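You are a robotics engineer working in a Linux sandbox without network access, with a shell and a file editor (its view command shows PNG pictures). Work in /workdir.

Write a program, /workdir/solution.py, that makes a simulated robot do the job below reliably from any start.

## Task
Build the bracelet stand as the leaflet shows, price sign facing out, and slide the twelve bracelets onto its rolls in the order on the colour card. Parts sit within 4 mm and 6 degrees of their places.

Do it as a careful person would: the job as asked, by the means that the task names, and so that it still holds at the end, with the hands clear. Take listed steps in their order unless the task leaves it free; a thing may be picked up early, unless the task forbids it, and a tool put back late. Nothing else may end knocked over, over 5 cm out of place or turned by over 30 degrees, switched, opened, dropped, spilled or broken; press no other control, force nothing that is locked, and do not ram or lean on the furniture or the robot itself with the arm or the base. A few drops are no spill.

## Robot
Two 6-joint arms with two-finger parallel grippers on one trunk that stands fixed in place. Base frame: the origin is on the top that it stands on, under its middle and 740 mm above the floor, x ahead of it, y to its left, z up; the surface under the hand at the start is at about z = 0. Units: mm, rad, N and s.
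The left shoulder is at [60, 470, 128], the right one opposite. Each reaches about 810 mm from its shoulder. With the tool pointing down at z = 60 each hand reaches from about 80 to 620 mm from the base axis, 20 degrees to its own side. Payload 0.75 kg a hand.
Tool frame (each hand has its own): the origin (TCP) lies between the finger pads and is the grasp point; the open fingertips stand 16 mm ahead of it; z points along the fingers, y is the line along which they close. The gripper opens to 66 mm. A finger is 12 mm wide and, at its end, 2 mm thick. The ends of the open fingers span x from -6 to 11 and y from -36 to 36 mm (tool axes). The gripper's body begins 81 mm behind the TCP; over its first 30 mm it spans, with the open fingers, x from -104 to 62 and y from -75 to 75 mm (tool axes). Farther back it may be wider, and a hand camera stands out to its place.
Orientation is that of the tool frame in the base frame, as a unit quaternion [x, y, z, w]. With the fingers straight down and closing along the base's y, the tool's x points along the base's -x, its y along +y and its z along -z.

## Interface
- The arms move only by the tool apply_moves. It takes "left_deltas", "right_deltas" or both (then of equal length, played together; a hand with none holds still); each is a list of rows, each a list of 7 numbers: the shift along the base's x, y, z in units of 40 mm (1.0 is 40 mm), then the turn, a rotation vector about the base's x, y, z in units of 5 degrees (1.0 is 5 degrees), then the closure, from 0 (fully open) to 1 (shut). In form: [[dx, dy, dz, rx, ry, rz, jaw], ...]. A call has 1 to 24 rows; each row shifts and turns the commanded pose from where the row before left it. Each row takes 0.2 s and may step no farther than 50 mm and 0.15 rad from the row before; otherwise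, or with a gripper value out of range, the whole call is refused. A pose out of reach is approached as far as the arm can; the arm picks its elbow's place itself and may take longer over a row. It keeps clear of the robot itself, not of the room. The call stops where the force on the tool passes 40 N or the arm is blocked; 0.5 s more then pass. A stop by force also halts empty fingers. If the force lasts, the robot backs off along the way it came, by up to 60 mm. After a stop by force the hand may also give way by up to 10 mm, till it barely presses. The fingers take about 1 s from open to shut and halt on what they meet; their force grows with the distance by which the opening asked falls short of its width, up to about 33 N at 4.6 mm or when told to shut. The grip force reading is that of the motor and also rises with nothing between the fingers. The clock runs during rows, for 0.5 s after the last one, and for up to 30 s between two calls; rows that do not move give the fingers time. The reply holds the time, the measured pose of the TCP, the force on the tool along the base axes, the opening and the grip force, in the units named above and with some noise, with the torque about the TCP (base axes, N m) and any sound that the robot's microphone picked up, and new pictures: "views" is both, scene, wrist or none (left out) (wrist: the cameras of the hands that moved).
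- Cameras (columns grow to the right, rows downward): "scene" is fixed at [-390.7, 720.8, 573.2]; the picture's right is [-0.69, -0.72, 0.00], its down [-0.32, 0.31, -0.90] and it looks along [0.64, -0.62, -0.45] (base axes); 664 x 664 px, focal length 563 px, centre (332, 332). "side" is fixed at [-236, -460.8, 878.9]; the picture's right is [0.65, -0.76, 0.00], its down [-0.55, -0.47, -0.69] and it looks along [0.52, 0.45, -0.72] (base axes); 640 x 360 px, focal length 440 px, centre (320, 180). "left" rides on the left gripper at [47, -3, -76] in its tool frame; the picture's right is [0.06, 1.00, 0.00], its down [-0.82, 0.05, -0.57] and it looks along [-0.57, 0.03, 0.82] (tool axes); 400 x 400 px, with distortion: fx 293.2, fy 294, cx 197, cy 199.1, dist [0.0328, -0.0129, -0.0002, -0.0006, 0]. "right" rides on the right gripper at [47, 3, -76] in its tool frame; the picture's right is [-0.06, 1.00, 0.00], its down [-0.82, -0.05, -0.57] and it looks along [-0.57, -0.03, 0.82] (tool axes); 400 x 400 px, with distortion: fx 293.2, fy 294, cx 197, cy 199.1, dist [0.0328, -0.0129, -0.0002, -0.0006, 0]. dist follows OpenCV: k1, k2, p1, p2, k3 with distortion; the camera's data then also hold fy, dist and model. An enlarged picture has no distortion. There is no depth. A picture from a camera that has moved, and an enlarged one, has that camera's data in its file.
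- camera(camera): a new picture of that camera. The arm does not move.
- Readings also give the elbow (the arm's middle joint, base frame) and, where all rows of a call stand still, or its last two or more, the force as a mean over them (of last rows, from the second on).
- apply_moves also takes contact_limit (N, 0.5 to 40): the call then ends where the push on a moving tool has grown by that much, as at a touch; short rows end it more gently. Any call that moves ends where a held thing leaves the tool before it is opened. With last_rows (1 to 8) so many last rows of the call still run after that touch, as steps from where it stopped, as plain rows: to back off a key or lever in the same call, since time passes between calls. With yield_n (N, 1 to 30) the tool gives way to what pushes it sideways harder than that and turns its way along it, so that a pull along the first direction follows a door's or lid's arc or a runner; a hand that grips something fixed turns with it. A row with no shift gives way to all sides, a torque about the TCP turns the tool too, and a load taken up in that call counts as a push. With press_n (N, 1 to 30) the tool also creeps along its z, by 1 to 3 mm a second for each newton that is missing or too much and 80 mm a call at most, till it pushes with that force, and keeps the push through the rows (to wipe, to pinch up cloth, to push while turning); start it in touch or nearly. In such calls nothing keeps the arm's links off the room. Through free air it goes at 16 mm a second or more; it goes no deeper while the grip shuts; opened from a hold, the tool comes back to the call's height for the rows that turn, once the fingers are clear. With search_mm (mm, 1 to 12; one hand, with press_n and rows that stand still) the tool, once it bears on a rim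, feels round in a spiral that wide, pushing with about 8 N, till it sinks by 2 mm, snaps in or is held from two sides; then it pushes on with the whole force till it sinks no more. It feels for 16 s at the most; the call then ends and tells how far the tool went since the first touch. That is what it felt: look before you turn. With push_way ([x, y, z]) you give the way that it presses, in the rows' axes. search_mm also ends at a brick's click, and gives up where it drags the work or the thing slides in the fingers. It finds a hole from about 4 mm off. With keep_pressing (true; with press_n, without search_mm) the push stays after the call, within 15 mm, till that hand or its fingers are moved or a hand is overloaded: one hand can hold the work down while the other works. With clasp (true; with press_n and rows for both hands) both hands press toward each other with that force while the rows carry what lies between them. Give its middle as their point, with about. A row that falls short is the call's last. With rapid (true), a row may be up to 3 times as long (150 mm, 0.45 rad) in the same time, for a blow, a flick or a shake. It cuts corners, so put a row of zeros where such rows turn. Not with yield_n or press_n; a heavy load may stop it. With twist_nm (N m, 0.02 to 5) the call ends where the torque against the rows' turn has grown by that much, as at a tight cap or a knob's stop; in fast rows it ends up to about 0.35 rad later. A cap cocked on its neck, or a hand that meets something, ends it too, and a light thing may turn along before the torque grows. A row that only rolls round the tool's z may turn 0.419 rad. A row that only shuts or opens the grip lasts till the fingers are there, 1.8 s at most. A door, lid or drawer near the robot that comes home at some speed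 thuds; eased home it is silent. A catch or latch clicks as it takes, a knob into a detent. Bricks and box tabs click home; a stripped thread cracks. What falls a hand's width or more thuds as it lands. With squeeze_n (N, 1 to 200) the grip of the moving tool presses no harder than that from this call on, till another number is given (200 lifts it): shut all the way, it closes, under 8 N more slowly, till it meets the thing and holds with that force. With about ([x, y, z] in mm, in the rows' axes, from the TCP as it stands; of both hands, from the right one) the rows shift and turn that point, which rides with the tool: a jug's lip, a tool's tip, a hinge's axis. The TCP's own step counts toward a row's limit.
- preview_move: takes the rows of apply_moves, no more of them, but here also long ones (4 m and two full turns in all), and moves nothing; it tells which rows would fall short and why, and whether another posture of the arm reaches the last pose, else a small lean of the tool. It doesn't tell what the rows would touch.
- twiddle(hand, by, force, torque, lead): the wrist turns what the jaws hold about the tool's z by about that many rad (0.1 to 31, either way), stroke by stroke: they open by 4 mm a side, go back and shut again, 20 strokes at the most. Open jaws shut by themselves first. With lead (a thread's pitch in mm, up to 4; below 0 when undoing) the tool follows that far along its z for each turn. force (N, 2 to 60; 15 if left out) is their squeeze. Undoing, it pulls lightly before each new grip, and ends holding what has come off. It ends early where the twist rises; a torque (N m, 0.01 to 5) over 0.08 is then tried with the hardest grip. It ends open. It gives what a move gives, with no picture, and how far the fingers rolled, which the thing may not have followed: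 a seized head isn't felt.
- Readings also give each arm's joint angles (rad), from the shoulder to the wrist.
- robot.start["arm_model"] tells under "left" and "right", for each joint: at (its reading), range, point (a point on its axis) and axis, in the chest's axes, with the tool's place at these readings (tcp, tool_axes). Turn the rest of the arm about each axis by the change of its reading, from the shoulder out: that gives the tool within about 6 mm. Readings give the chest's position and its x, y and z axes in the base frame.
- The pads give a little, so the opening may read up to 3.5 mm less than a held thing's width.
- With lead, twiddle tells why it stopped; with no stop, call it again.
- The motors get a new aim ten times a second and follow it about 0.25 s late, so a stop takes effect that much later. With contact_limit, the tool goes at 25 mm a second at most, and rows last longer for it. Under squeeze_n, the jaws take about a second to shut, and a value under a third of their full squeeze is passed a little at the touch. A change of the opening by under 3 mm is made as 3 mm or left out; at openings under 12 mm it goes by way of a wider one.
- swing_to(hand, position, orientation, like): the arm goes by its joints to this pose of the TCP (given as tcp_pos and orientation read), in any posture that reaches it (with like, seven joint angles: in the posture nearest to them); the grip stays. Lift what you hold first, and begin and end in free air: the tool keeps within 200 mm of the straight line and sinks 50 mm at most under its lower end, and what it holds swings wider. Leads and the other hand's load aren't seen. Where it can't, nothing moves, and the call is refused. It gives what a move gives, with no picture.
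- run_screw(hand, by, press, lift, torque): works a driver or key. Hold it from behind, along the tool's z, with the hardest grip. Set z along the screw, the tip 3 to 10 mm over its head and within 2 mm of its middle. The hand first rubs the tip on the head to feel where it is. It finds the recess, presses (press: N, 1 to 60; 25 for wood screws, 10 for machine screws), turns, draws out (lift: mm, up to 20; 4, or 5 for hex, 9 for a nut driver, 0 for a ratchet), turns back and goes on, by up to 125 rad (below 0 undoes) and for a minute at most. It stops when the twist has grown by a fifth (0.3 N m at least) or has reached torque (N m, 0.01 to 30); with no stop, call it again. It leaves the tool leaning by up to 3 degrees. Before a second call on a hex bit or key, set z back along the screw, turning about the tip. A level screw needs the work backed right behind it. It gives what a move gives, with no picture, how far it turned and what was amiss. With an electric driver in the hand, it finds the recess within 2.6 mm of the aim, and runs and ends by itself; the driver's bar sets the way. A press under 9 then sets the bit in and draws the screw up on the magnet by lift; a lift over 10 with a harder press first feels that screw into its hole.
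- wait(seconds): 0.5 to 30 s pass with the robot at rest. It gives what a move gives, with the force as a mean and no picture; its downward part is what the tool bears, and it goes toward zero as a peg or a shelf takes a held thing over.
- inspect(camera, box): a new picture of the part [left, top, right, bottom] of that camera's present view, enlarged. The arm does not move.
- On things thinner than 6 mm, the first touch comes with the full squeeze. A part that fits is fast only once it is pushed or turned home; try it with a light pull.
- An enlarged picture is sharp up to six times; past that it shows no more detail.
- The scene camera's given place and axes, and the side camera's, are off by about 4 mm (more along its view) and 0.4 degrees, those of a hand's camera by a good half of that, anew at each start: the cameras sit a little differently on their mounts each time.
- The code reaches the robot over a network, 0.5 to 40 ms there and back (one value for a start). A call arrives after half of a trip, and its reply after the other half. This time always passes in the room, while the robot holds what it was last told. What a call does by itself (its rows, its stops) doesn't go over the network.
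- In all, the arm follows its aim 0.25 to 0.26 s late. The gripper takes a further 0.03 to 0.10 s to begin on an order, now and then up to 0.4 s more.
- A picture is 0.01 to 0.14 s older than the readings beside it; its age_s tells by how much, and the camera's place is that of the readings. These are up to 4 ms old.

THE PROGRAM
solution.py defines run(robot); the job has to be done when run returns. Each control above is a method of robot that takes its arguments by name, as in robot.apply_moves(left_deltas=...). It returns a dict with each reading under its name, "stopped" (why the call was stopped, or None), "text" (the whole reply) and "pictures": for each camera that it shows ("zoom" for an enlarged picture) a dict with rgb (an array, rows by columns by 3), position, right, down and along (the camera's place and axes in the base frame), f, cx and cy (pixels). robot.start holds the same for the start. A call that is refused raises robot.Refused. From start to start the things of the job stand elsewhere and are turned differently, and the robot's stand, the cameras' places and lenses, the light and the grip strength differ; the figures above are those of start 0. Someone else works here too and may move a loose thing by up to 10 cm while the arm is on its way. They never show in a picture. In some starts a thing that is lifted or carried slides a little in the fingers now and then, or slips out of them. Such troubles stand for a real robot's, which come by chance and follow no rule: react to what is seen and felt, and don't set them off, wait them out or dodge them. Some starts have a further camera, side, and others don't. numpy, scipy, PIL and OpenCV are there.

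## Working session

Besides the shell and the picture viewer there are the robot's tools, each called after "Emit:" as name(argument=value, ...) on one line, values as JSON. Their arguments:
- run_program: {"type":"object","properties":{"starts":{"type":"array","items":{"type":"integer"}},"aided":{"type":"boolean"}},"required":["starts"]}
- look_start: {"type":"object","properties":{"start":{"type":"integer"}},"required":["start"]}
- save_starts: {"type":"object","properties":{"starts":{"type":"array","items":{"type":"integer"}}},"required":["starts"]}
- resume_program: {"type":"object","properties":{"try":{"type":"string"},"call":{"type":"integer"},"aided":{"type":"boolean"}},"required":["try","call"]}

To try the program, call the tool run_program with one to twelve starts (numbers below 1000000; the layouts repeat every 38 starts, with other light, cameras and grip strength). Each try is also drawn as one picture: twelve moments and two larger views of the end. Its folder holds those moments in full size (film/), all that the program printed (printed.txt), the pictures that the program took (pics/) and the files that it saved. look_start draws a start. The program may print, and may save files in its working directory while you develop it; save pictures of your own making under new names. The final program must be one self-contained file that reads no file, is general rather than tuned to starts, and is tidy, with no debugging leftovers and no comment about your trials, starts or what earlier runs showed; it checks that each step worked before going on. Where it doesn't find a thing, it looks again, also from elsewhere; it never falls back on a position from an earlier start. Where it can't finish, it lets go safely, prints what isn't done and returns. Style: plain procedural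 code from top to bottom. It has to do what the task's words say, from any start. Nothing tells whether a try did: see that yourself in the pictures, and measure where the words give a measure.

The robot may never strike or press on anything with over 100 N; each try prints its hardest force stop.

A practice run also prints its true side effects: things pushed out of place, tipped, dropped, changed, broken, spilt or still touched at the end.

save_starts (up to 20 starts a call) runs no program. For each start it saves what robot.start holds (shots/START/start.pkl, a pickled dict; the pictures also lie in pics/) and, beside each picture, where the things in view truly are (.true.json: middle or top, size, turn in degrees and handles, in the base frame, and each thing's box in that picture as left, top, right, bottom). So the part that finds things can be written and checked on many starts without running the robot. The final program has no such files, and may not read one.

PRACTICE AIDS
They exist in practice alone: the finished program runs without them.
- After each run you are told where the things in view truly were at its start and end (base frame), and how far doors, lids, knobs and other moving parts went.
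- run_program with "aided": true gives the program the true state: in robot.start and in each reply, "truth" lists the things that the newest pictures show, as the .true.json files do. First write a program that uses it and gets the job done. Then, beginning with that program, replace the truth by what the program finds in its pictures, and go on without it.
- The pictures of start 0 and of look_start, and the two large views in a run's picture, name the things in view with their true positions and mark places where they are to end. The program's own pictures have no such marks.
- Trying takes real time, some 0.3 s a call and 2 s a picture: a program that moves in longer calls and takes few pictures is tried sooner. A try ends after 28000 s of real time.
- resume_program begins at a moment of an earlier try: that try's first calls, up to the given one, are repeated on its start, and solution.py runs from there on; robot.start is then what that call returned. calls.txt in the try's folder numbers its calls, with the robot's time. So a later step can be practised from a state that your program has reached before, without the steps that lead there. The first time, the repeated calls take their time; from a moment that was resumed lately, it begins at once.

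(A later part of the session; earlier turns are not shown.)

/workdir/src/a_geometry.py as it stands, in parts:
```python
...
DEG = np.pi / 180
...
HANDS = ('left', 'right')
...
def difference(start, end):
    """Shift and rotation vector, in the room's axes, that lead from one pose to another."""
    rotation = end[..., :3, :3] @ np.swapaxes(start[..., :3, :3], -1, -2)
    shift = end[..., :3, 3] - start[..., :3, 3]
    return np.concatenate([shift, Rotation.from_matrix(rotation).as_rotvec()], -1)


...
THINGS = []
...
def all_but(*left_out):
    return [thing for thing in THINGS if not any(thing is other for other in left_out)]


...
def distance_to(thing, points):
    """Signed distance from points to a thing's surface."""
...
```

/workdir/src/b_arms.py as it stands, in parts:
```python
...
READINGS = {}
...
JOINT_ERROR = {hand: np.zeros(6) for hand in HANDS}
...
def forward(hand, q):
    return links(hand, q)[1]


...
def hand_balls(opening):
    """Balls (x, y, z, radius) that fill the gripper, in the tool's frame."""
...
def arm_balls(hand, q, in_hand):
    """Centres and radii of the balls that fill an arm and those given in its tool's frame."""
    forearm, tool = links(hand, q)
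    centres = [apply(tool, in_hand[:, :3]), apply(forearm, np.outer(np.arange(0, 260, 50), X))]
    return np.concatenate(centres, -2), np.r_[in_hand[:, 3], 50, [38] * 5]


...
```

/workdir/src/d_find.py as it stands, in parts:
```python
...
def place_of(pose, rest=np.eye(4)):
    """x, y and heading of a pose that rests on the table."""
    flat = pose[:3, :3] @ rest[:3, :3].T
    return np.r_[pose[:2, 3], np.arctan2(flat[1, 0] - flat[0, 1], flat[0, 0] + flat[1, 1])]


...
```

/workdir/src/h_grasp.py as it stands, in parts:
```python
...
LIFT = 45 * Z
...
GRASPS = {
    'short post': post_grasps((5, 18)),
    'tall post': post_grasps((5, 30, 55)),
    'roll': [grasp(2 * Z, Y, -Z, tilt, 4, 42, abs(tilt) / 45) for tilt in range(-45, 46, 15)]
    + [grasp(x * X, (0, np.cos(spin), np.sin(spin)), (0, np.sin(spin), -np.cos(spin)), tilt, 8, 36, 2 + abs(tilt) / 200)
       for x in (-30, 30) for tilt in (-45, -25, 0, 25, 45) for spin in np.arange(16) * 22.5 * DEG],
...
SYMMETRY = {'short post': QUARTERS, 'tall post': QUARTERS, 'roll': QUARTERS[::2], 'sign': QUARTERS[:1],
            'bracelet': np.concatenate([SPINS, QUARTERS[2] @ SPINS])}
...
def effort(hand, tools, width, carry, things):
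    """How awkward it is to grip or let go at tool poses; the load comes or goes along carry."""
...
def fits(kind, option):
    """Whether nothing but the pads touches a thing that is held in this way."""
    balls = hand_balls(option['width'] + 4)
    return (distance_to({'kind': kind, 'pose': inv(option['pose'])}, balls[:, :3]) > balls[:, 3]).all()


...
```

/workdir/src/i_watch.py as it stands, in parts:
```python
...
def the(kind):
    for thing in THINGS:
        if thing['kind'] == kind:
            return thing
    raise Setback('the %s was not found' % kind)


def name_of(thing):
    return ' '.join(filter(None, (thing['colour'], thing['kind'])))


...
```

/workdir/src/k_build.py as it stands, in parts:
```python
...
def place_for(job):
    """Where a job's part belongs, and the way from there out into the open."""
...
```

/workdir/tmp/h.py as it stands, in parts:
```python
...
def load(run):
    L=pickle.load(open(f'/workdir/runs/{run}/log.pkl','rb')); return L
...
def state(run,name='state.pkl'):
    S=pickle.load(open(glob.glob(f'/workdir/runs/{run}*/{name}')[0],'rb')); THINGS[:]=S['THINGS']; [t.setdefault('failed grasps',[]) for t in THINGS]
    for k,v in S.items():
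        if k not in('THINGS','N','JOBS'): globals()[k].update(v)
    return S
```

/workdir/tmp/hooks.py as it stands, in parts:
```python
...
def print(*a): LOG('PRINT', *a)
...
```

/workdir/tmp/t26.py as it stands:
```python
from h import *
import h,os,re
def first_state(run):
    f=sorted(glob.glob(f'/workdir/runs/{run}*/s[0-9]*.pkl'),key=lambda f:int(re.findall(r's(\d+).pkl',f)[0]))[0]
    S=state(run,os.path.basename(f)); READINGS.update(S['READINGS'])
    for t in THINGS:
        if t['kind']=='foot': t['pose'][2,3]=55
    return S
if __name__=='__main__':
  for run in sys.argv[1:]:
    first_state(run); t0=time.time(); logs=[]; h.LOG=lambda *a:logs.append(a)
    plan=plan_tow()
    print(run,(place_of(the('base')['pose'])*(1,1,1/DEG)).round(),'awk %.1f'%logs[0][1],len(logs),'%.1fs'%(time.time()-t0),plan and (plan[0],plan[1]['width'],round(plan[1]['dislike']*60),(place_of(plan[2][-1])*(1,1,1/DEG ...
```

Emit:
run_program(starts=[2,4,5,17,1,3,6,7])

```text
start 2: the program ran to its end; ended at 2376 s after 1079 calls; force stops 0; side effects: none; picture: runs/026_start2/film.png
truly, at the start (base frame, mm): weighted stand base middle [419.0, -17.0, 15.0], turned 177.0 degrees; short oak post middle [399.0, 148.0, 57.0], turned -73.0 degrees; velvet roll middle [375.0, -318.0, 21.0], turned -89.0 degrees; studded bracelet middle [381.0, 293.0, 10.0], turned 28.0 degrees; studded bracelet middle [318.0, 444.0, 10.0], turned 122.0 degrees; studded bracelet middle [236.0, 62.0, 10.0], turned -139.0 degrees; studded bracelet middle [256.0, -430.0, 10.0], turned -99.0 degrees; studded bracelet middle [145.0, -237.0, 10.0], turned 176.0 degrees; studded bracelet middle [354.0, -194.0, 10.0], turned 27.0 degrees; tall oak post middle [380.0, 209.0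, 95.0], turned -73.0 degrees; velvet roll middle [459.0, -307.0, 21.0], turned 105.0 degrees; studded bracelet middle [500.0, 281.0, 10.0], turned 144.0 degrees; studded bracelet middle [536.0, 367.0, 10.0], turned -37.0 degrees; studded bracelet middle [87.0, 271.0, 10.0], turned -85.0 degrees; studded bracelet middle [142.0, -319.0, 10.0], turned 81.0 degrees; studded bracelet middle [223.0, -49.0, 10.0], turned 100.0 degrees
truly, at the end (base frame, mm): weighted stand base middle [364.0, -15.0, 15.0], turned 147.0 degrees; short oak post middle [383.0, 14.0, 61.0], turned -123.0 degrees; velvet roll middle [383.0, 15.0, 116.0], turned -34.0 degrees; studded bracelet middle [288.0, -43.0, 184.0], turned 147.0 degrees; studded bracelet middle [269.0, -32.0, 184.0], turned 147.0 degrees; studded bracelet middle [305.0, -54.0, 184.0], turned 147.0 degrees; studded bracelet middle [391.0, -110.0, 184.0], turned -32.0 degrees; studded bracelet middle [353.0, -85.0, 184.0], turned -31.0 degrees; studded bracelet middle [370.0, -96.0, 184.0], turned -31.0 degrees; tall oak post middle [329.0, -69.0, 99.0], turned -33.0 degrees; velvet roll middle [329.0, -70.0, 191.0], turned 147.0 degrees; studded bracelet middle [360.0, 30.0, 109.0], turned 146.0 degrees; studded bracelet middle [325.0, 54.0, 109.0], turned 146.0 degrees; studded bracelet middle [342.0, 42.0, 109.0], turned 146.0 degrees; studded bracelet middle [407.0, -2.0, 109.0], turned -34.0 degrees; studded bracelet middle [443.0, -26.0, 109.0], turned -34.0 degrees

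start 4: the program ran to its end; ended at 1477 s after 688 calls; force stops 0; side effects: none; picture: runs/026_start4/film.png
truly, at the start (base frame, mm): weighted stand base middle [386.0, -53.0, 15.0], turned 89.0 degrees; short oak post middle [542.0, 213.0, 57.0], turned -70.0 degrees; velvet roll middle [398.0, -238.0, 21.0], turned -92.0 degrees; studded bracelet middle [442.0, 291.0, 10.0], turned 84.0 degrees; studded bracelet middle [440.0, 183.0, 10.0], turned 178.0 degrees; studded bracelet middle [171.0, 296.0, 10.0], turned 26.0 degrees; studded bracelet middle [138.0, -248.0, 10.0], turned -134.0 degrees; studded bracelet middle [396.0, -413.0, 10.0], turned 98.0 degrees; studded bracelet middle [304.0, -200.0, 32.0], turned -82.0 degrees; tall oak post middle [521.0, 274.0, 95.0], turned -70.0 degrees; velvet roll middle [473.0, -252.0, 21.0], turned -92.0 degrees; studded bracelet middle [315.0, 96.0, 10.0], turned -73.0 degrees; studded bracelet middle [109.0, 88.0, 10.0], turned 131.0 degrees; studded bracelet middle [310.0, 458.0, 10.0], turned -28.0 degrees; studded bracelet middle [221.0, -411.0, 10.0], turned -133.0 degrees; studded bracelet middle [493.0, 88.0, 10.0], turned -60.0 degrees
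truly, at the end (base frame, mm): weighted stand base middle [303.0, -45.0, 15.0], turned 62.0 degrees; short oak post middle [333.0, -62.0, 61.0], turned -118.0 degrees; velvet roll middle [245.0, -14.0, 191.0], turned 61.0 degrees; studded bracelet middle [268.0, 29.0, 184.0], turned 62.0 degrees; studded bracelet middle [280.0, 49.0, 184.0], turned 62.0 degrees; studded bracelet middle [258.0, 10.0, 184.0], turned 61.0 degrees; studded bracelet middle [211.0, -77.0, 184.0], turned -119.0 degrees; studded bracelet middle [232.0, -38.0, 184.0], turned -119.0 degrees; studded bracelet middle [222.0, -57.0, 184.0], turned -119.0 degrees; tall oak post middle [245.0, -15.0, 99.0], turned -118.0 degrees; velvet roll middle [334.0, -62.0, 116.0], turned -119.0 degrees; studded bracelet middle [348.0, -36.0, 109.0], turned 61.0 degrees; studded bracelet middle [368.0, 0.0, 109.0], turned 61.0 degrees; studded bracelet middle [358.0, -18.0, 109.0], turned 61.0 degrees; studded bracelet middle [321.0, -85.0, 109.0], turned -120.0 degrees; studded bracelet middle [299.0, -125.0, 109.0], turned 60.0 degrees

start 5: the program ran to its end; ended at 1658 s after 759 calls; force stops 1, the hardest at 41 N; side effects: none; picture: runs/026_start5/film.png
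truly, at the start (base frame, mm): weighted stand base middle [193.0, 103.0, 15.0], turned 61.0 degrees; short oak post middle [520.0, 314.0, 57.0], turned -109.0 degrees; velvet roll middle [395.0, -150.0, 21.0], turned -90.0 degrees; studded bracelet middle [397.0, 424.0, 10.0], turned 70.0 degrees; studded bracelet middle [510.0, 166.0, 10.0], turned 123.0 degrees; studded bracelet middle [405.0, 312.0, 10.0], turned 64.0 degrees; studded bracelet middle [349.0, -128.0, 28.0], turned 177.0 degrees; studded bracelet middle [532.0, 71.0, 10.0], turned -106.0 degrees; studded bracelet middle [178.0, -211.0, 10.0], turned 15.0 degrees; tall oak post middle [541.0, 375.0, 95.0], turned -109.0 degrees; velvet roll middle [481.0, -168.0, 21.0], turned -72.0 degrees; studded bracelet middle [91.0, 295.0, 10.0], turned 164.0 degrees; studded bracelet middle [335.0, 522.0, 10.0], turned -151.0 degrees; studded bracelet middle [383.0, 115.0, 10.0], turned 179.0 degrees; studded bracelet middle [282.0, -319.0, 10.0], turned -22.0 degrees; studded bracelet middle [391.0, 34.0, 10.0], turned 131.0 degrees
truly, at the end (base frame, mm): weighted stand base middle [218.0, 91.0, 15.0], turned 88.0 degrees; short oak post middle [253.0, 89.0, 61.0], turned 178.0 degrees; velvet roll middle [154.0, 93.0, 191.0], turned -92.0 degrees; studded bracelet middle [156.0, 143.0, 184.0], turned 87.0 degrees; studded bracelet middle [157.0, 166.0, 184.0], turned 88.0 degrees; studded bracelet middle [155.0, 120.0, 184.0], turned 88.0 degrees; studded bracelet middle [151.0, 21.0, 184.0], turned -92.0 degrees; studded bracelet middle [152.0, 66.0, 184.0], turned -93.0 degrees; studded bracelet middle [152.0, 45.0, 184.0], turned -91.0 degrees; tall oak post middle [153.0, 93.0, 99.0], turned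 178.0 degrees; velvet roll middle [253.0, 89.0, 116.0], turned -92.0 degrees; studded bracelet middle [254.0, 118.0, 109.0], turned 88.0 degrees; studded bracelet middle [256.0, 159.0, 109.0], turned 88.0 degrees; studded bracelet middle [255.0, 138.0, 109.0], turned 88.0 degrees; studded bracelet middle [252.0, 62.0, 109.0], turned -92.0 degrees; studded bracelet middle [250.0, 19.0, 109.0], turned -92.0 degrees

start 17: the program ran to its end; ended at 1924 s after 884 calls; force stops 0; side effects: none; picture: runs/026_start17/film.png
truly, at the start (base frame, mm): weighted stand base middle [389.0, -83.0, 15.0], turned 23.0 degrees; short oak post middle [462.0, 101.0, 57.0], turned -90.0 degrees; velvet roll middle [403.0, -335.0, 21.0], turned -94.0 degrees; studded bracelet middle [479.0, 272.0, 10.0], turned -21.0 degrees; studded bracelet middle [98.0, 210.0, 28.0], turned -113.0 degrees; studded bracelet middle [564.0, 42.0, 10.0], turned -165.0 degrees; studded bracelet middle [313.0, -350.0, 32.0], turned -89.0 degrees; studded bracelet middle [349.0, -535.0, 10.0], turned -13.0 degrees; studded bracelet middle [554.0, -66.0, 10.0], turned -118.0 degrees; tall oak post middle [463.0, 165.0, 95.0], turned -90.0 degrees; velvet roll middle [468.0, -343.0, 21.0], turned -89.0 degrees; studded bracelet middle [395.0, 280.0, 10.0], turned -81.0 degrees; studded bracelet middle [356.0, 368.0, 10.0], turned -157.0 degrees; studded bracelet middle [187.0, -66.0, 10.0], turned -116.0 degrees; studded bracelet middle [118.0, -288.0, 10.0], turned -110.0 degrees; studded bracelet middle [212.0, -221.0, 10.0], turned -152.0 degrees
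truly, at the end (base frame, mm): weighted stand base middle [357.0, -70.0, 15.0], turned 36.0 degrees; short oak post middle [377.0, -99.0, 61.0], turned -143.0 degrees; velvet roll middle [377.0, -99.0, 116.0], turned -143.0 degrees; studded bracelet middle [360.0, 10.0, 184.0], turned 34.0 degrees; studded bracelet middle [379.0, 24.0, 184.0], turned 34.0 degrees; studded bracelet middle [343.0, -1.0, 184.0], turned 35.0 degrees; studded bracelet middle [400.0, -82.0, 109.0], turned -143.0 degrees; studded bracelet middle [417.0, -69.0, 109.0], turned -142.0 degrees; studded bracelet middle [278.0, -47.0, 184.0], turned -146.0 degrees; tall oak post middle [319.0, -18.0, 99.0], turned -144.0 degrees; velvet roll middle [319.0, -18.0, 191.0], turned -145.0 degrees; studded bracelet middle [261.0, -59.0, 184.0], turned 33.0 degrees; studded bracelet middle [434.0, -56.0, 109.0], turned -142.0 degrees; studded bracelet middle [296.0, -34.0, 184.0], turned -145.0 degrees; studded bracelet middle [355.0, -116.0, 109.0], turned -143.0 degrees; studded bracelet middle [320.0, -142.0, 109.0], turned -143.0 degrees

start 1: the program ran to its end; ended at 1401 s after 651 calls; force stops 0; side effects: none; picture: runs/026_start1/film.png
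truly, at the start (base frame, mm): weighted stand base middle [384.0, 30.0, 15.0], turned -89.0 degrees; short oak post middle [521.0, 232.0, 57.0], turned -92.0 degrees; velvet roll middle [377.0, -312.0, 21.0], turned -95.0 degrees; studded bracelet middle [417.0, 399.0, 10.0], turned 58.0 degrees; studded bracelet middle [549.0, 119.0, 10.0], turned -60.0 degrees; studded bracelet middle [180.0, -29.0, 10.0], turned -18.0 degrees; studded bracelet middle [378.0, -113.0, 10.0], turned 8.0 degrees; studded bracelet middle [168.0, -184.0, 10.0], turned -128.0 degrees; studded bracelet middle [590.0, -29.0, 10.0], turned -44.0 degrees; tall oak post middle [523.0, 296.0, 95.0], turned -92.0 degrees; velvet roll middle [478.0, -222.0, 21.0], turned 89.0 degrees; studded bracelet middle [99.0, 287.0, 10.0], turned 47.0 degrees; studded bracelet middle [197.0, 313.0, 10.0], turned -144.0 degrees; studded bracelet middle [166.0, 148.0, 10.0], turned -95.0 degrees; studded bracelet middle [290.0, -325.0, 32.0], turned -90.0 degrees; studded bracelet middle [125.0, -301.0, 10.0], turned -146.0 degrees
truly, at the end (base frame, mm): weighted stand base middle [384.0, 30.0, 15.0], turned -89.0 degrees; short oak post middle [349.0, 30.0, 61.0], turned -179.0 degrees; velvet roll middle [349.0, 30.0, 116.0], turned 91.0 degrees; studded bracelet middle [348.0, 104.0, 109.0], turned 91.0 degrees; studded bracelet middle [348.0, 84.0, 109.0], turned 91.0 degrees; studded bracelet middle [348.0, 56.0, 109.0], turned 91.0 degrees; studded bracelet middle [349.0, 2.0, 109.0], turned -89.0 degrees; studded bracelet middle [350.0, -19.0, 109.0], turned -87.0 degrees; studded bracelet middle [349.0, -40.0, 109.0], turned -86.0 degrees; tall oak post middle [448.0, 31.0, 99.0], turned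 -89.0 degrees; velvet roll middle [448.0, 31.0, 191.0], turned 91.0 degrees; studded bracelet middle [447.0, 102.0, 184.0], turned 90.0 degrees; studded bracelet middle [447.0, 80.0, 184.0], turned 90.0 degrees; studded bracelet middle [448.0, 58.0, 184.0], turned 90.0 degrees; studded bracelet middle [449.0, 2.0, 184.0], turned -89.0 degrees; studded bracelet middle [449.0, -18.0, 184.0], turned -89.0 degrees

start 3: the program ran to its end; ended at 1503 s after 709 calls; force stops 0; side effects: none; picture: runs/026_start3/film.png
truly, at the start (base frame, mm): weighted stand base middle [395.0, 100.0, 15.0], turned -90.0 degrees; short oak post middle [524.0, 347.0, 57.0], turned -101.0 degrees; velvet roll middle [394.0, -233.0, 21.0], turned -90.0 degrees; studded bracelet middle [535.0, 230.0, 10.0], turned -26.0 degrees; studded bracelet middle [183.0, 366.0, 10.0], turned -25.0 degrees; studded bracelet middle [384.0, 475.0, 10.0], turned 30.0 degrees; studded bracelet middle [336.0, -10.0, 10.0], turned 178.0 degrees; studded bracelet middle [315.0, -282.0, 10.0], turned 81.0 degrees; studded bracelet middle [95.0, -113.0, 10.0], turned -16.0 degrees; tall oak post middle [536.0, 409.0, 95.0], turned -101.0 degrees; velvet roll middle [472.0, -171.0, 21.0], turned -91.0 degrees; studded bracelet middle [169.0, 223.0, 10.0], turned 16.0 degrees; studded bracelet middle [426.0, 267.0, 10.0], turned 173.0 degrees; studded bracelet middle [299.0, 543.0, 10.0], turned 168.0 degrees; studded bracelet middle [141.0, -285.0, 10.0], turned -125.0 degrees; studded bracelet middle [194.0, 26.0, 10.0], turned -7.0 degrees
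truly, at the end (base frame, mm): weighted stand base middle [395.0, 100.0, 15.0], turned -90.0 degrees; short oak post middle [360.0, 100.0, 61.0], turned -180.0 degrees; velvet roll middle [360.0, 100.0, 116.0], turned -91.0 degrees; studded bracelet middle [459.0, 51.0, 184.0], turned 90.0 degrees; studded bracelet middle [361.0, 151.0, 109.0], turned 89.0 degrees; studded bracelet middle [360.0, 128.0, 109.0], turned 90.0 degrees; studded bracelet middle [360.0, 73.0, 109.0], turned -91.0 degrees; studded bracelet middle [359.0, 51.0, 109.0], turned -90.0 degrees; studded bracelet middle [359.0, 30.0, 109.0], turned -90.0 degrees; tall oak post middle [460.0, 100.0, 99.0], turned 90.0 degrees; velvet roll middle [460.0, 100.0, 191.0], turned -90.0 degrees; studded bracelet middle [460.0, 173.0, 184.0], turned 90.0 degrees; studded bracelet middle [460.0, 149.0, 184.0], turned 91.0 degrees; studded bracelet middle [460.0, 128.0, 184.0], turned 90.0 degrees; studded bracelet middle [459.0, 73.0, 184.0], turned -90.0 degrees; studded bracelet middle [361.0, 171.0, 109.0], turned 89.0 degrees

start 6: the program ran to its end; ended at 1380 s after 660 calls; force stops 0; side effects: none; picture: runs/026_start6/film.png
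truly, at the start (base frame, mm): weighted stand base middle [395.0, 0.0, 15.0], turned -90.0 degrees; short oak post middle [474.0, 131.0, 57.0], turned -81.0 degrees; velvet roll middle [385.0, -204.0, 21.0], turned -92.0 degrees; studded bracelet middle [367.0, 455.0, 10.0], turned -97.0 degrees; studded bracelet middle [305.0, 120.0, 10.0], turned 44.0 degrees; studded bracelet middle [176.0, 361.0, 10.0], turned -137.0 degrees; studded bracelet middle [293.0, -237.0, 32.0], turned -90.0 degrees; studded bracelet middle [133.0, -292.0, 10.0], turned -110.0 degrees; studded bracelet middle [293.0, -207.0, 32.0], turned -90.0 degrees; tall oak post middle [464.0, 195.0, 95.0], turned -81.0 degrees; velvet roll middle [456.0, -267.0, 21.0], turned 84.0 degrees; studded bracelet middle [599.0, 330.0, 10.0], turned 110.0 degrees; studded bracelet middle [490.0, 337.0, 10.0], turned -53.0 degrees; studded bracelet middle [194.0, 189.0, 10.0], turned 136.0 degrees; studded bracelet middle [317.0, -437.0, 10.0], turned -19.0 degrees; studded bracelet middle [216.0, -259.0, 10.0], turned -156.0 degrees
truly, at the end (base frame, mm): weighted stand base middle [395.0, 0.0, 15.0], turned -90.0 degrees; short oak post middle [360.0, 0.0, 61.0], turned -180.0 degrees; velvet roll middle [360.0, 0.0, 116.0], turned -90.0 degrees; studded bracelet middle [360.0, 71.0, 109.0], turned 90.0 degrees; studded bracelet middle [360.0, 51.0, 109.0], turned 90.0 degrees; studded bracelet middle [360.0, 27.0, 109.0], turned 90.0 degrees; studded bracelet middle [360.0, -27.0, 109.0], turned -91.0 degrees; studded bracelet middle [360.0, -47.0, 109.0], turned -91.0 degrees; studded bracelet middle [360.0, -70.0, 109.0], turned -90.0 degrees; tall oak post middle [460.0, 0.0, 99.0], turned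 -90.0 degrees; velvet roll middle [460.0, 0.0, 191.0], turned 90.0 degrees; studded bracelet middle [460.0, 73.0, 184.0], turned 90.0 degrees; studded bracelet middle [460.0, 50.0, 184.0], turned 90.0 degrees; studded bracelet middle [460.0, 28.0, 184.0], turned 90.0 degrees; studded bracelet middle [460.0, -28.0, 184.0], turned -92.0 degrees; studded bracelet middle [459.0, -48.0, 184.0], turned -91.0 degrees

start 7: the program ran to its end; ended at 1521 s after 698 calls; force stops 0; side effects: none; picture: runs/026_start7/film.png
truly, at the start (base frame, mm): weighted stand base middle [372.0, -71.0, 15.0], turned -93.0 degrees; short oak post middle [531.0, 85.0, 57.0], turned -65.0 degrees; velvet roll middle [395.0, -350.0, 21.0], turned -90.0 degrees; studded bracelet middle [399.0, 224.0, 10.0], turned -168.0 degrees; studded bracelet middle [134.0, 119.0, 10.0], turned -63.0 degrees; studded bracelet middle [385.0, 142.0, 10.0], turned 44.0 degrees; studded bracelet middle [460.0, -261.0, 10.0], turned -1.0 degrees; studded bracelet middle [345.0, -505.0, 10.0], turned -179.0 degrees; studded bracelet middle [72.0, -329.0, 10.0], turned -78.0 degrees; tall oak post middle [503.0, 143.0, 95.0], turned -65.0 degrees; velvet roll middle [458.0, -416.0, 21.0], turned 92.0 degrees; studded bracelet middle [170.0, 305.0, 10.0], turned -169.0 degrees; studded bracelet middle [424.0, 60.0, 10.0], turned -112.0 degrees; studded bracelet middle [556.0, -35.0, 10.0], turned 83.0 degrees; studded bracelet middle [250.0, -551.0, 10.0], turned 164.0 degrees; studded bracelet middle [101.0, -187.0, 10.0], turned -60.0 degrees
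truly, at the end (base frame, mm): weighted stand base middle [370.0, -68.0, 15.0], turned -95.0 degrees; short oak post middle [336.0, -66.0, 61.0], turned 176.0 degrees; velvet roll middle [335.0, -66.0, 116.0], turned -93.0 degrees; studded bracelet middle [339.0, 6.0, 109.0], turned 87.0 degrees; studded bracelet middle [429.0, -144.0, 184.0], turned -96.0 degrees; studded bracelet middle [337.0, -37.0, 109.0], turned 87.0 degrees; studded bracelet middle [334.0, -94.0, 109.0], turned -93.0 degrees; studded bracelet middle [333.0, -115.0, 109.0], turned -93.0 degrees; studded bracelet middle [332.0, -137.0, 109.0], turned -93.0 degrees; tall oak post middle [435.0, -74.0, 99.0], turned 175.0 degrees; velvet roll middle [435.0, -74.0, 191.0], turned -95.0 degrees; studded bracelet middle [441.0, -2.0, 184.0], turned 85.0 degrees; studded bracelet middle [439.0, -24.0, 184.0], turned 85.0 degrees; studded bracelet middle [437.0, -46.0, 184.0], turned 86.0 degrees; studded bracelet middle [433.0, -101.0, 184.0], turned -95.0 degrees; studded bracelet middle [431.0, -124.0, 184.0], turned -96.0 degrees
```

```bash
cd /workdir; cat > tmp/sum2.sh <<'EOF'
#!/bin/bash
# only the unusual events of runs given by number prefix
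for n in "$@"; do for d in /workdir/runs/${n}*; do echo "## ${d##*/}"; 
awk '/\] ==/{job=$3" "$4" "$5; sub(/ bracelet/,"",job); n=0; next}
/off by/{n++; if($4>=2.5&&$4<60)print "  "$1, job, "off", $4"/"$6; next}
/PRINT|stopped|TEXT|Trace|Error|real time|towed/{sub(/PRINT /,""); sub(/Trying again: /,"! "); print "  "substr($0,1,125)}' $d/out.txt | uniq -f1 -c | sed 's/^ *1 //' | head -${N:-30}; done; done
EOF
chmod +x tmp/sum2.sh; N=32 tmp/sum2.sh 026
```

```text
## 026_start1
  [162] yellow -28 off 3.7/1.4
  [347] ! the tall post does not go in
  [539] Looking for the red bracelet
  [549] red -72 off 5.4/7.1
  [575] red -72 off 2.5/1.3
  [605] orange 72 off 2.5/1.3
  [649] The stand is built.
  [651] real time 685 cpu 73
## 026_start17
  [67]    towed [367.69 -88.79  34.92] [353.76 -76.34  37.87] [9.4, -4.4, 0.8] 28.6
  [70] Looking for the base
  [85]    towed [362.09 -75.31  35.79] [365.67 -69.59  35.88] [6.8, -14.9, -0.2] 58.5
  [88] Looking for the base
  [245] Moving the green bracelet to a handier spot.
  [340] ! the purple bracelet does not go onto the roll
  [342] Moving the purple bracelet to a handier spot.
  [373] ! the purple bracelet does not go onto the roll
  [397] Looking for the purple bracelet
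  [409] purple 72 off 3.5/1.0
  [611] Moving the red bracelet to a handier spot.
      2   [644] ! the roll is not where it was
  [681] Looking for the red bracelet
  [710] ! the roll is not where it was
  [731] Looking for the orange bracelet
  [739] orange 72 off 4.4/1.1
  [775] orange 72 off 3.9/7.4
  [782] Moving the orange bracelet to a handier spot.
  [819] orange 72 off 2.5/3.1
  [821] Moving the sign to a handier spot.
  [882] The stand is built.
  [884] real time 946 cpu 141
## 026_start2
  [62] Moving the orange bracelet to a handier spot.
  [87] Moving the teal bracelet to a handier spot.
  [119]    towed [365.51 -17.36 146.46] [350.27  -6.27 151.59] [10.4, 1.9, 0.2] 58.5
  [122] Looking for the base
      2   [152] ! the short post does not go in
  [271] yellow -28 off 3.0/3.0
      2   [342] ! the orange bracelet does not go onto the roll
  [387] Moving the orange bracelet to a handier spot.
  [427] ! the orange bracelet is not where it should be
  [450] orange -50 off 3.3/6.8
      2   [521] ! the teal bracelet does not go onto the roll
  [538] Moving the teal bracelet to a handier spot.
  [640] ! the tall post does not go in
  [669] ! the roll is not where it was
      2   [671] Looking for the roll
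  [735] roll   off 6.0/1.2
  [761] ! the roll does not go in
  [794] Looking for the roll
  [876] purple -50 off 2.8/2.0
  [895] ! the purple bracelet is not where it should be
  [1006] Moving the sign to a handier spot.
  [1006] ! the sign is out of reach
  [1016] Moving the sign to a handier spot.
  [1016] ! the sign is out of reach
  [1026] Moving the sign to a handier spot.
  [1026] ! the sign is out of reach
  [1036] Moving the sign to a handier spot.
  [1036] ! the sign is out of reach
  [1046] Moving the sign to a handier spot.
  [1046] ! the sign is out of reach
  [1054] Moving the sign to a handier spot.
  [1054] ! the sign is out of reach
## 026_start3
  [282] purple 72 off 3.8/1.2
  [331] ! the tall post does not go in
  [366] Moving the roll to a handier spot.
  [511] Moving the teal bracelet to a handier spot.
  [577] red -72 off 2.6/0.8
  [602] red -72 off 2.6/0.7
  [632] Looking for the orange bracelet
  [642] orange 72 off 4.9/1.1
  [707] The stand is built.
  [709] real time 706 cpu 81
## 026_start4
  [67] Moving the roll to a handier spot.
  [95]    towed [303.53 -46.13  59.49] [287.57 -35.87  65.  ] [9.5, -9.5, 5.1] 58.5
  [98] Looking for the base
  [285] Moving the teal bracelet to a handier spot.
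  [332] Looking for the teal bracelet
  [370] purple 72 off 2.8/0.7
  [629] Moving the sign to a handier spot.
  [686] The stand is built.
  [688] real time 727 cpu 98
## 026_start5
  [66] ! the fingers met something beside the base
  [69] Looking for the base
  [88]    towed [224.91  91.99  88.78] [231.18  98.81  89.41] [-13.6, 6.1, 4.1] 58.8
  [91] Looking for the base
  [239] ! the orange bracelet is not where it should be
  [365] purple 72 off 2.9/2.0
  [412] stopped: stopped in row 5 (left hand): the force on the tool passed its limit at 41 N (the readings are from after the 
  [412] ! the left hand was stopped
  [428] ! the tall post does not go in
  [546] yellow 28 off 3.1/1.2
  [670] orange 72 off 2.6/1.0
  [696] orange 72 off 3.3/1.8
  [757] The stand is built.
  [759] real time 856 cpu 144
## 026_start6
  [163] yellow -28 off 4.0/2.4
  [315] purple 72 off 8.8/0.3
  [342] purple 72 off 4.8/1.0
  [393] ! the tall post does not go in
  [658] The stand is built.
  [660] real time 662 cpu 76
## 026_start7
  [201] ! the orange bracelet is not where it should be
  [331] ! the tall post does not go in
  [411] ! no free way for the left arm
  [415] Moving the green bracelet to a handier spot.
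  [415] ! the green bracelet is out of reach
      3   [563] ! the orange bracelet is not where it should be
  [589] Moving the orange bracelet to a handier spot.
  [662] ! the sign does not go in
  [696] The stand is built.
  [698] real time 728 cpu 92
```

```bash
cd /workdir; ls runs/026_start1 | grep -vE "^v[0-9]|^s[0-9]" ; ls runs/026_start1/film | head -20; tail -2 runs/026_start1/calls.txt | cut -c1-200; cat runs/026_start1/printed.txt | head -5; du -sh runs; df -h /workdir | tail -1
```

```text
aligns.pkl
calls.txt
film
film.png
motion.pkl
out.txt
pics
printed.txt
solution.py
state.pkl
00_0s.png
01_44s.png
02_83s.png
03_162s.png
04_235s.png
05_335s.png
06_466s.png
07_642s.png
08_843s.png
09_1045s.png
10_1224s.png
11_1401s.png
650 1400.0 s apply_moves
651 1401.3 s apply_moves
2.9G	runs
/dev/vda        252G  4.5G   77G   6% /
```

View /workdir/runs/026_start1/film.png

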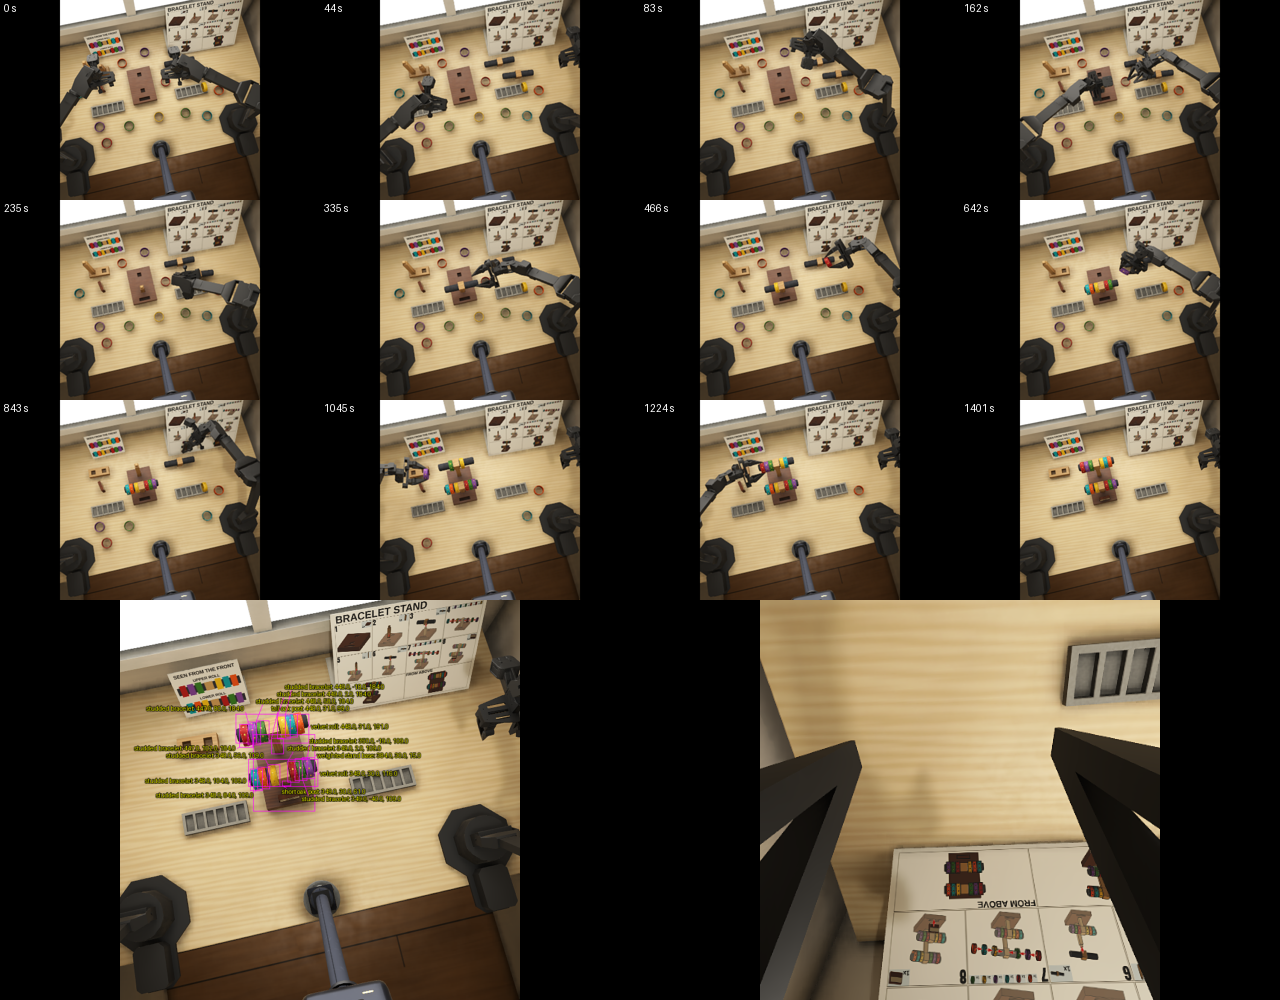

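```bash
cd /workdir/tmp; cat > t23.py <<'EOF'
from t26 import *
S=state('026_start2'); READINGS.update(S['READINGS']); job={'kind':'sign'}
place,carry=place_for(job); t=the('sign'); print(place[:3,3],place_of(place)[2]/DEG,'sign at',t['pose'].round(2))
print([(name_of(o),round(float(distance_to(o,t['pose'][None,:3,3])[0]))) for o in all_but(t) if distance_to(o,t['pose'][None,:3,3])[0]<110])
for hand in HANDS:
    tk=[effort(hand,t['pose']@SYMMETRY['sign']@g['pose'],g['width'],LIFT,all_but(t)).min() for g in GRASPS['sign']]
    pl=[effort(hand,place@SYMMETRY['sign']@g['pose'],g['width'],carry,all_but(t)).min() for g in GRASPS['sign']]
    print('   ',hand,'take',np.round(tk,1),'\n             place',np.round(pl,1))
print([int(fits('sign',g)) for g in GRASPS['sign']])
EOF
python3 t23.py; cd ..; sed -n '/^\[400\]/,/^\[413\]/p' runs/026_start5/out.txt | cut -c1-200 | tail -14; python3 - <<'EOF'
import pickle
M=pickle.load(open('/workdir/runs/026_start5/motion.pkl','rb'))
for m in M:
    if 409<=m['N']<=413: print(m['N'],m['control'],m['who'],m['stopped'],m['held'],m['force'],{k:len(v) for k,v in m['args'].items() if 'deltas' in k})
EOF
```

```text
[411.14  53.4   32.5 ] 146.71313364021117 sign at [[ -0.86  -0.51  -0.   599.29]
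 [  0.51  -0.86   0.01 -31.07]
 [ -0.01   0.     1.    19.32]
 [  0.     0.     0.     1.  ]]
[('card', 110), ('leaflet', 52)]
    left take [inf inf inf inf inf inf inf inf inf inf inf inf inf inf inf inf inf inf inf inf inf inf inf inf inf inf inf inf inf inf inf inf inf inf inf inf] 
             place [1.5 1.2 1.  0.9 0.8 2.7 inf inf inf inf inf inf inf inf inf inf inf inf inf inf inf 2.2 0.9 1.  1.2 inf inf inf inf inf inf inf inf inf inf inf]
    right take [inf inf inf inf inf inf inf inf inf inf inf inf inf inf inf inf inf inf inf inf inf inf inf inf inf inf inf inf inf inf inf inf inf inf inf inf] 
             place [inf inf inf inf inf inf inf inf inf inf inf inf inf inf inf inf inf inf inf inf inf inf inf inf inf inf inf inf inf inf inf inf inf inf inf inf]
[1, 1, 1, 1, 1, 1, 1, 1, 1, 1, 1, 1, 1, 1, 1, 1, 1, 1, 1, 1, 1, 1, 1, 1, 1, 1, 1, 1, 1, 1, 1, 1, 1, 1, 1, 1]
409 apply_moves ['advance', 'set_peg', 'settle', 'play'] None {'left': 'tall post', 'right': None} {'left': [2.3, -2.0, 19.1], 'right': [0.7, 0.0, 0.5]} {'left_deltas': 6}
410 apply_moves ['advance', 'set_peg', 'settle', 'play'] None {'left': 'tall post', 'right': None} {'left': [5.1, -5.3, 18.8], 'right': [1.2, -0.2, 0.3]} {'left_deltas': 6}
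411 apply_moves ['advance', 'set_peg', 'settle', 'play'] None {'left': 'tall post', 'right': None} {'left': [5.8, -7.6, 20.3], 'right': [1.3, 0.1, 1.4]} {'left_deltas': 6}
412 apply_moves ['advance', 'set_peg', 'move', 'play'] stopped in row 5 (left hand): the force on the tool passed its limit at 41 N (the readings are from after the stop); the commanded pose is now the measured one {'left': 'tall post', 'right': None} {'left': [-0.3, 2.1, 2.8], 'right': [1.0, -0.1, -0.1]} {'left_deltas': 11}
413 apply_moves ['persist', 'recover', '<lambda>', 'play'] None {'left': 'tall post', 'right': None} {'left': [-1.0, 2.2, -0.3], 'right': [-0.1, -0.2, -0.6]} {'left_deltas': 4}
```

```bash
cd /workdir; grep -nE "^\[(39[0-9]|40[0-9]|41[0-2])\]" runs/026_start5/out.txt | grep -v camera | cut -c1-150 | tail -22; python3 - <<'EOF'
import cv2,glob,numpy as np
a=cv2.imread(sorted(glob.glob('/workdir/runs/026_start2/film/*'))[-1]); print(a.shape)
fs=sorted(glob.glob('/workdir/runs/026_start2/v*locate*'))[-2:]
ims=[cv2.resize(a,(500,500))]+[cv2.resize(cv2.imread(f),(500,500)) for f in fs]
cv2.imwrite('/workdir/tmp/s.jpg',np.hstack(ims))
EOF
```

```text
524:[391]    refit holder [ 3.36 -1.61  0.5  -0.02 -0.22 -0.7 ] share 0.95 paint 0.63 doubt 0.80
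525:[391]    refit sign [ 4.05  0.14 -0.23  0.02  0.08  0.64] share 0.97 paint 0.98 doubt 1.07
526:[391]    refit tall post [ 2.33 -2.96  0.13  0.17 -0.23  2.13] share 0.84 paint 0.92 doubt 1.11
527:[391]    view 73 locate
528:[395]    refit tall post [-2.64  1.55  0.67 -0.23  0.4  -3.8 ] share 0.88 paint 0.99 doubt 0.38
529:[395]    view 74 take
530:[398]    at grasp [-0.32  1.08 -0.58] dislike 0.375
531:[399]    gripped 21.0 24.3
534:[406]    refit tall post [-0.74  3.58  1.19 -5.69 -0.24  0.17] share 0.75 paint 0.69 doubt 0.34
535:[407]    view 75 measure
536:[407]    view 76 measure
537:[409]    settle [-1.7  1.8 -0.4] [-0.  -0.1  0.2]
538:[410]    settle [-0.9  0.8 -0.6] [0.4 0.3 0.3]
539:[411]    settle [-0.5  0.6 -0.7] [ 0.5  0.5 -0. ]
540:[412] stopped: stopped in row 5 (left hand): the force on the tool passed its limit at 41 N (the readings are from after the stop); the commanded 
541:[412] PRINT Trying again: the left hand was stopped
(400, 640, 3)
```

View /workdir/tmp/s.jpg

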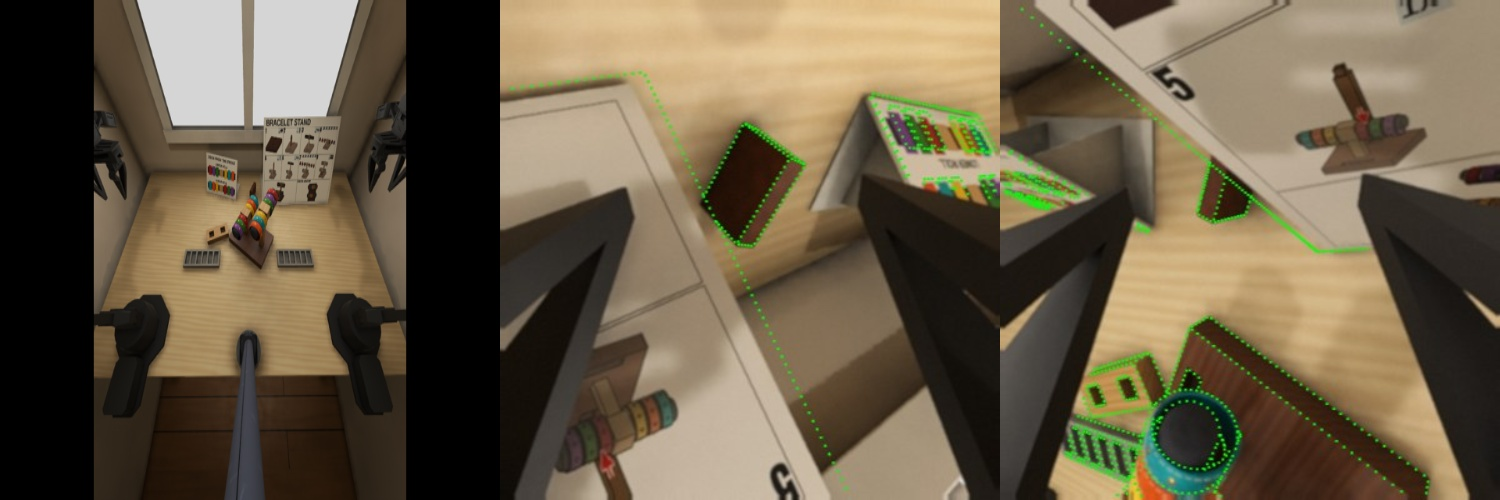

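```bash
cd /workdir; python3 - <<'EOF'
import pickle,json,glob,numpy as np
np.set_printoptions(precision=2,suppress=True)
M=pickle.load(open('/workdir/runs/026_start5/motion.pkl','rb'))
for m in M:
    if m['N'] in (402,407,408,409,411,412,413,425,426,427,445,446,447) : print(m['N'],m['who'][1:3],m['after']['left'],m['after']['right'],m['force']['left'])
fs=glob.glob('/workdir/shots/2/pics/*.true.json'); print(fs)
for f in fs:
    T=json.load(open(f)); T=T if isinstance(T,list) else T.get('things',T)
    print(len(T),sorted({t['name'] for t in T}))
print([t for t in T if 'sign' in t['name'] or 'leaf' in t['name'] or 'card' in t['name']])
EOF
```

```text
402 ['travel', 'follow'] [-1.2   0.11  1.69 -0.24  1.23  0.43] [-0.01 -0.28  1.62 -0.06  2.   -0.03] [0.9, -3.5, 3.8]
407 ['travel', 'follow'] [-1.2   0.11  1.7  -0.24  1.22  0.43] [ 0.   -0.3   1.65 -0.06  1.97 -0.02] [0.7, -2.3, 2.1]
408 ['set_peg', 'move'] [-1.21  0.18  1.6  -0.19  1.3   0.38] [ 0.   -0.3   1.65 -0.06  1.97 -0.02] [1.1, 2.2, 15.7]
409 ['set_peg', 'settle'] [-1.23  0.22  1.63 -0.18  1.28  0.4 ] [ 0.   -0.3   1.65 -0.06  1.97 -0.02] [2.3, -2.0, 19.1]
411 ['set_peg', 'settle'] [-1.23  0.21  1.64 -0.18  1.27  0.39] [ 0.   -0.3   1.65 -0.06  1.97 -0.02] [5.8, -7.6, 20.3]
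412 ['set_peg', 'move'] [-1.22  0.21  1.65 -0.19  1.26  0.39] [ 0.   -0.3   1.65 -0.06  1.97 -0.02] [-0.3, 2.1, 2.8]
413 ['recover', '<lambda>'] [-1.22  0.21  1.65 -0.19  1.26  0.39] [ 0.   -0.3   1.65 -0.06  1.97 -0.02] [-1.0, 2.2, -0.3]
425 ['set_peg', 'settle'] [-1.26  0.25  1.56 -0.13  1.34  0.38] [-0.   -0.31  1.65 -0.06  1.97 -0.02] [-0.8, 4.2, -2.0]
426 ['set_peg', 'move'] [-1.25  0.28  1.53 -0.14  1.34  0.37] [-0.   -0.31  1.65 -0.06  1.97 -0.02] [-3.0, 6.1, 8.9]
427 ['set_peg', 'move'] [-1.25  0.31  1.49 -0.14  1.36  0.38] [-0.   -0.31  1.65 -0.06  1.97 -0.02] [-4.3, 8.0, 6.7]
445 ['let_go', 'set_jaw'] [-1.34  0.06  1.91 -0.01  0.94  0.29] [-0.01 -0.29  1.63 -0.06  1.99 -0.03] [0.2, -1.5, 0.7]
446 ['leave', 'move'] [-1.33 -0.03  1.82 -0.01  1.12  0.29] [-0.01 -0.29  1.63 -0.06  1.99 -0.03] [1.0, -1.6, -1.4]
447 ['view_things', 'follow'] [-1.61 -0.57  2.64  0.87  0.49 -1.12] [-0.01 -0.29  1.63 -0.06  1.99 -0.03] [1.8, 1.1, 0.2]
['/workdir/shots/2/pics/000_side.true.json', '/workdir/shots/2/pics/000_scene.true.json', '/workdir/shots/2/pics/000_right.true.json', '/workdir/shots/2/pics/000_left.true.json']
16 ['short oak post', 'studded bracelet', 'tall oak post', 'velvet roll', 'weighted stand base']
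16 ['short oak post', 'studded bracelet', 'tall oak post', 'velvet roll', 'weighted stand base']
16 ['short oak post', 'studded bracelet', 'tall oak post', 'velvet roll', 'weighted stand base']
16 ['short oak post', 'studded bracelet', 'tall oak post', 'velvet roll', 'weighted stand base']
[]
```

```bash
cd /workdir/tmp; ls ../runs/026_start5/s*.pkl | tr '\n' ' ' | sed 's#../runs/026_start5/##g'; cat > t27.py <<'EOF'
from t26 import *
S=state('026_start5','s389.pkl' if os.path.exists('/workdir/runs/026_start5/s389.pkl') else sys.argv[1]); READINGS.update(S['READINGS'])
M={m['N']:m for m in pickle.load(open('/workdir/runs/026_start5/motion.pkl','rb'))}
for N in (407,408,411,425):
    q=M[N]['after']['left']+JOINT_ERROR['left']; B=hand_balls(22); C,r=arm_balls('left',q,B)
    out=[]
    for t in THINGS:
        if t['kind']=='tall post': continue
        d=distance_to(t,C)-r; k=d.argmin(); out.append((round(d[k]),name_of(t),(B[k] if k<len(B) else np.array([k-len(B)])).round().tolist()))
    print(N,forward('left',q)[:3,3].round(),forward('left',q)[:3,2],sorted(out)[:3])
    print('   rows',np.array(M[N]['args']['left_deltas'])[:,:3].sum(0)*40, difference(forward('left',M[N]['before']['left']),forward('left',M[N]['after']['left']))[:3])
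EOF
python3 t27.py s389.pkl; python3 -c "
import cv2,glob,numpy as np
cv2.imwrite('s.jpg',np.hstack([cv2.resize(cv2.imread(glob.glob('/workdir/runs/026_start5/v0%d_*'%n)[0]),(560,560)) for n in (75,76)]))"
```

```text
s127.pkl s172.pkl s195.pkl s221.pkl s260.pkl s285.pkl s311.pkl s389.pkl s452.pkl s493.pkl s521.pkl s573.pkl s596.pkl s60.pkl s620.pkl s642.pkl s719.pkl s757.pkl s93.pkl state.pkl 407 [172.  78. 160.] [-0.18 -0.19 -0.96] [(46, 'roll', [7.0, 18.0, -11.0, 7.0]), (52, 'yellow bracelet', [2.0, 16.0, -2.0, 5.0]), (55, 'red bracelet', [7.0, 18.0, -11.0, 7.0])]Traceback (most recent call last):
  File "/workdir/tmp/t27.py", line 11, in <module>
    print('   rows',np.array(M[N]['args']['left_deltas'])[:,:3].sum(0)*40, difference(forward('left',M[N]['before']['left']),forward('left',M[N]['after']['left']))[:3])
                             ~~~~~~~~~~~~^^^^^^^^^^^^^^^
KeyError: 'left_deltas'
```

View /workdir/tmp/s.jpg

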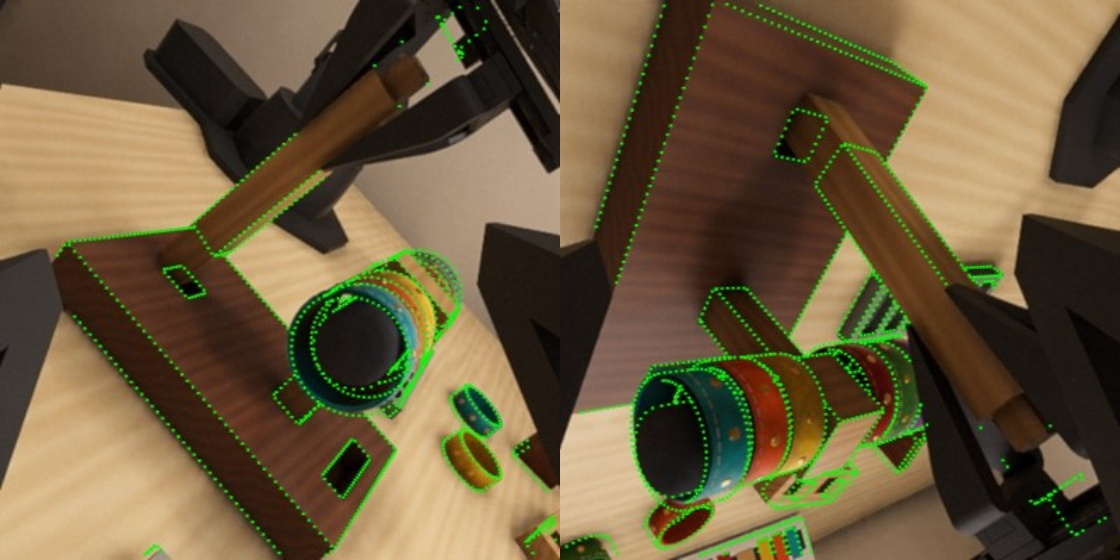

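```bash
cd /workdir; ls runs/02[46]*/v*no_brace* | sed 's#runs/##'; python3 -c "
import cv2,glob,numpy as np
fs=sorted(glob.glob('/workdir/runs/02[46]*/v*no_brace*'))[:8]
ims=[cv2.resize(cv2.imread(f),(380,380)) for f in fs]; ims+=[ims[0]*0]*(8-len(ims))
cv2.imwrite('tmp/s.jpg',np.vstack([np.hstack(ims[:4]),np.hstack(ims[4:])]))"; grep -h -B3 "no bracelet" runs/02[46]*/out.txt | grep refit | cut -c1-130
```

```text
024_start5/v046_no_bracelet.jpg
026_start2/v066_no_bracelet.jpg
026_start2/v158_no_bracelet.jpg
026_start5/v036_no_bracelet.jpg
026_start7/v031_no_bracelet.jpg
026_start7/v108_no_bracelet.jpg
026_start7/v111_no_bracelet.jpg
026_start7/v114_no_bracelet.jpg
[287]    refit orange bracelet [ 2.89 -3.18 -2.03 -1.48  0.8  -4.06] share 0.58 paint 0.40 doubt 0.25
[427]    refit orange bracelet [-2.4  -0.03  2.84 -0.83 -1.25  3.46] share 0.50 paint 0.75 doubt 0.51
[895]    refit purple bracelet [-1.58  4.27 -3.77 -3.72 -5.48 -2.89] share 0.45 paint 0.72 doubt 0.37
[239]    refit orange bracelet [-0.48 -0.01  0.21 -0.38  0.02  0.36] share 0.80 paint 0.45 doubt 0.24
[201]    refit orange bracelet [-0.47  3.06 -0.7   9.7  -0.6   0.37] share 0.59 paint 0.65 doubt 0.55
[563]    refit orange bracelet [ 2.97 -1.75 -1.73 -0.4   0.03  0.34] share 0.59 paint 0.78 doubt 0.24
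[575]    refit orange bracelet [ 2.25 -2.06 -3.03 -0.51  0.03  0.39] share 0.56 paint 0.65 doubt 0.25
[587]    refit orange bracelet [ 2.14 -2.67 -1.83 -0.23  0.01  0.35] share 0.60 paint 0.66 doubt 0.25
```

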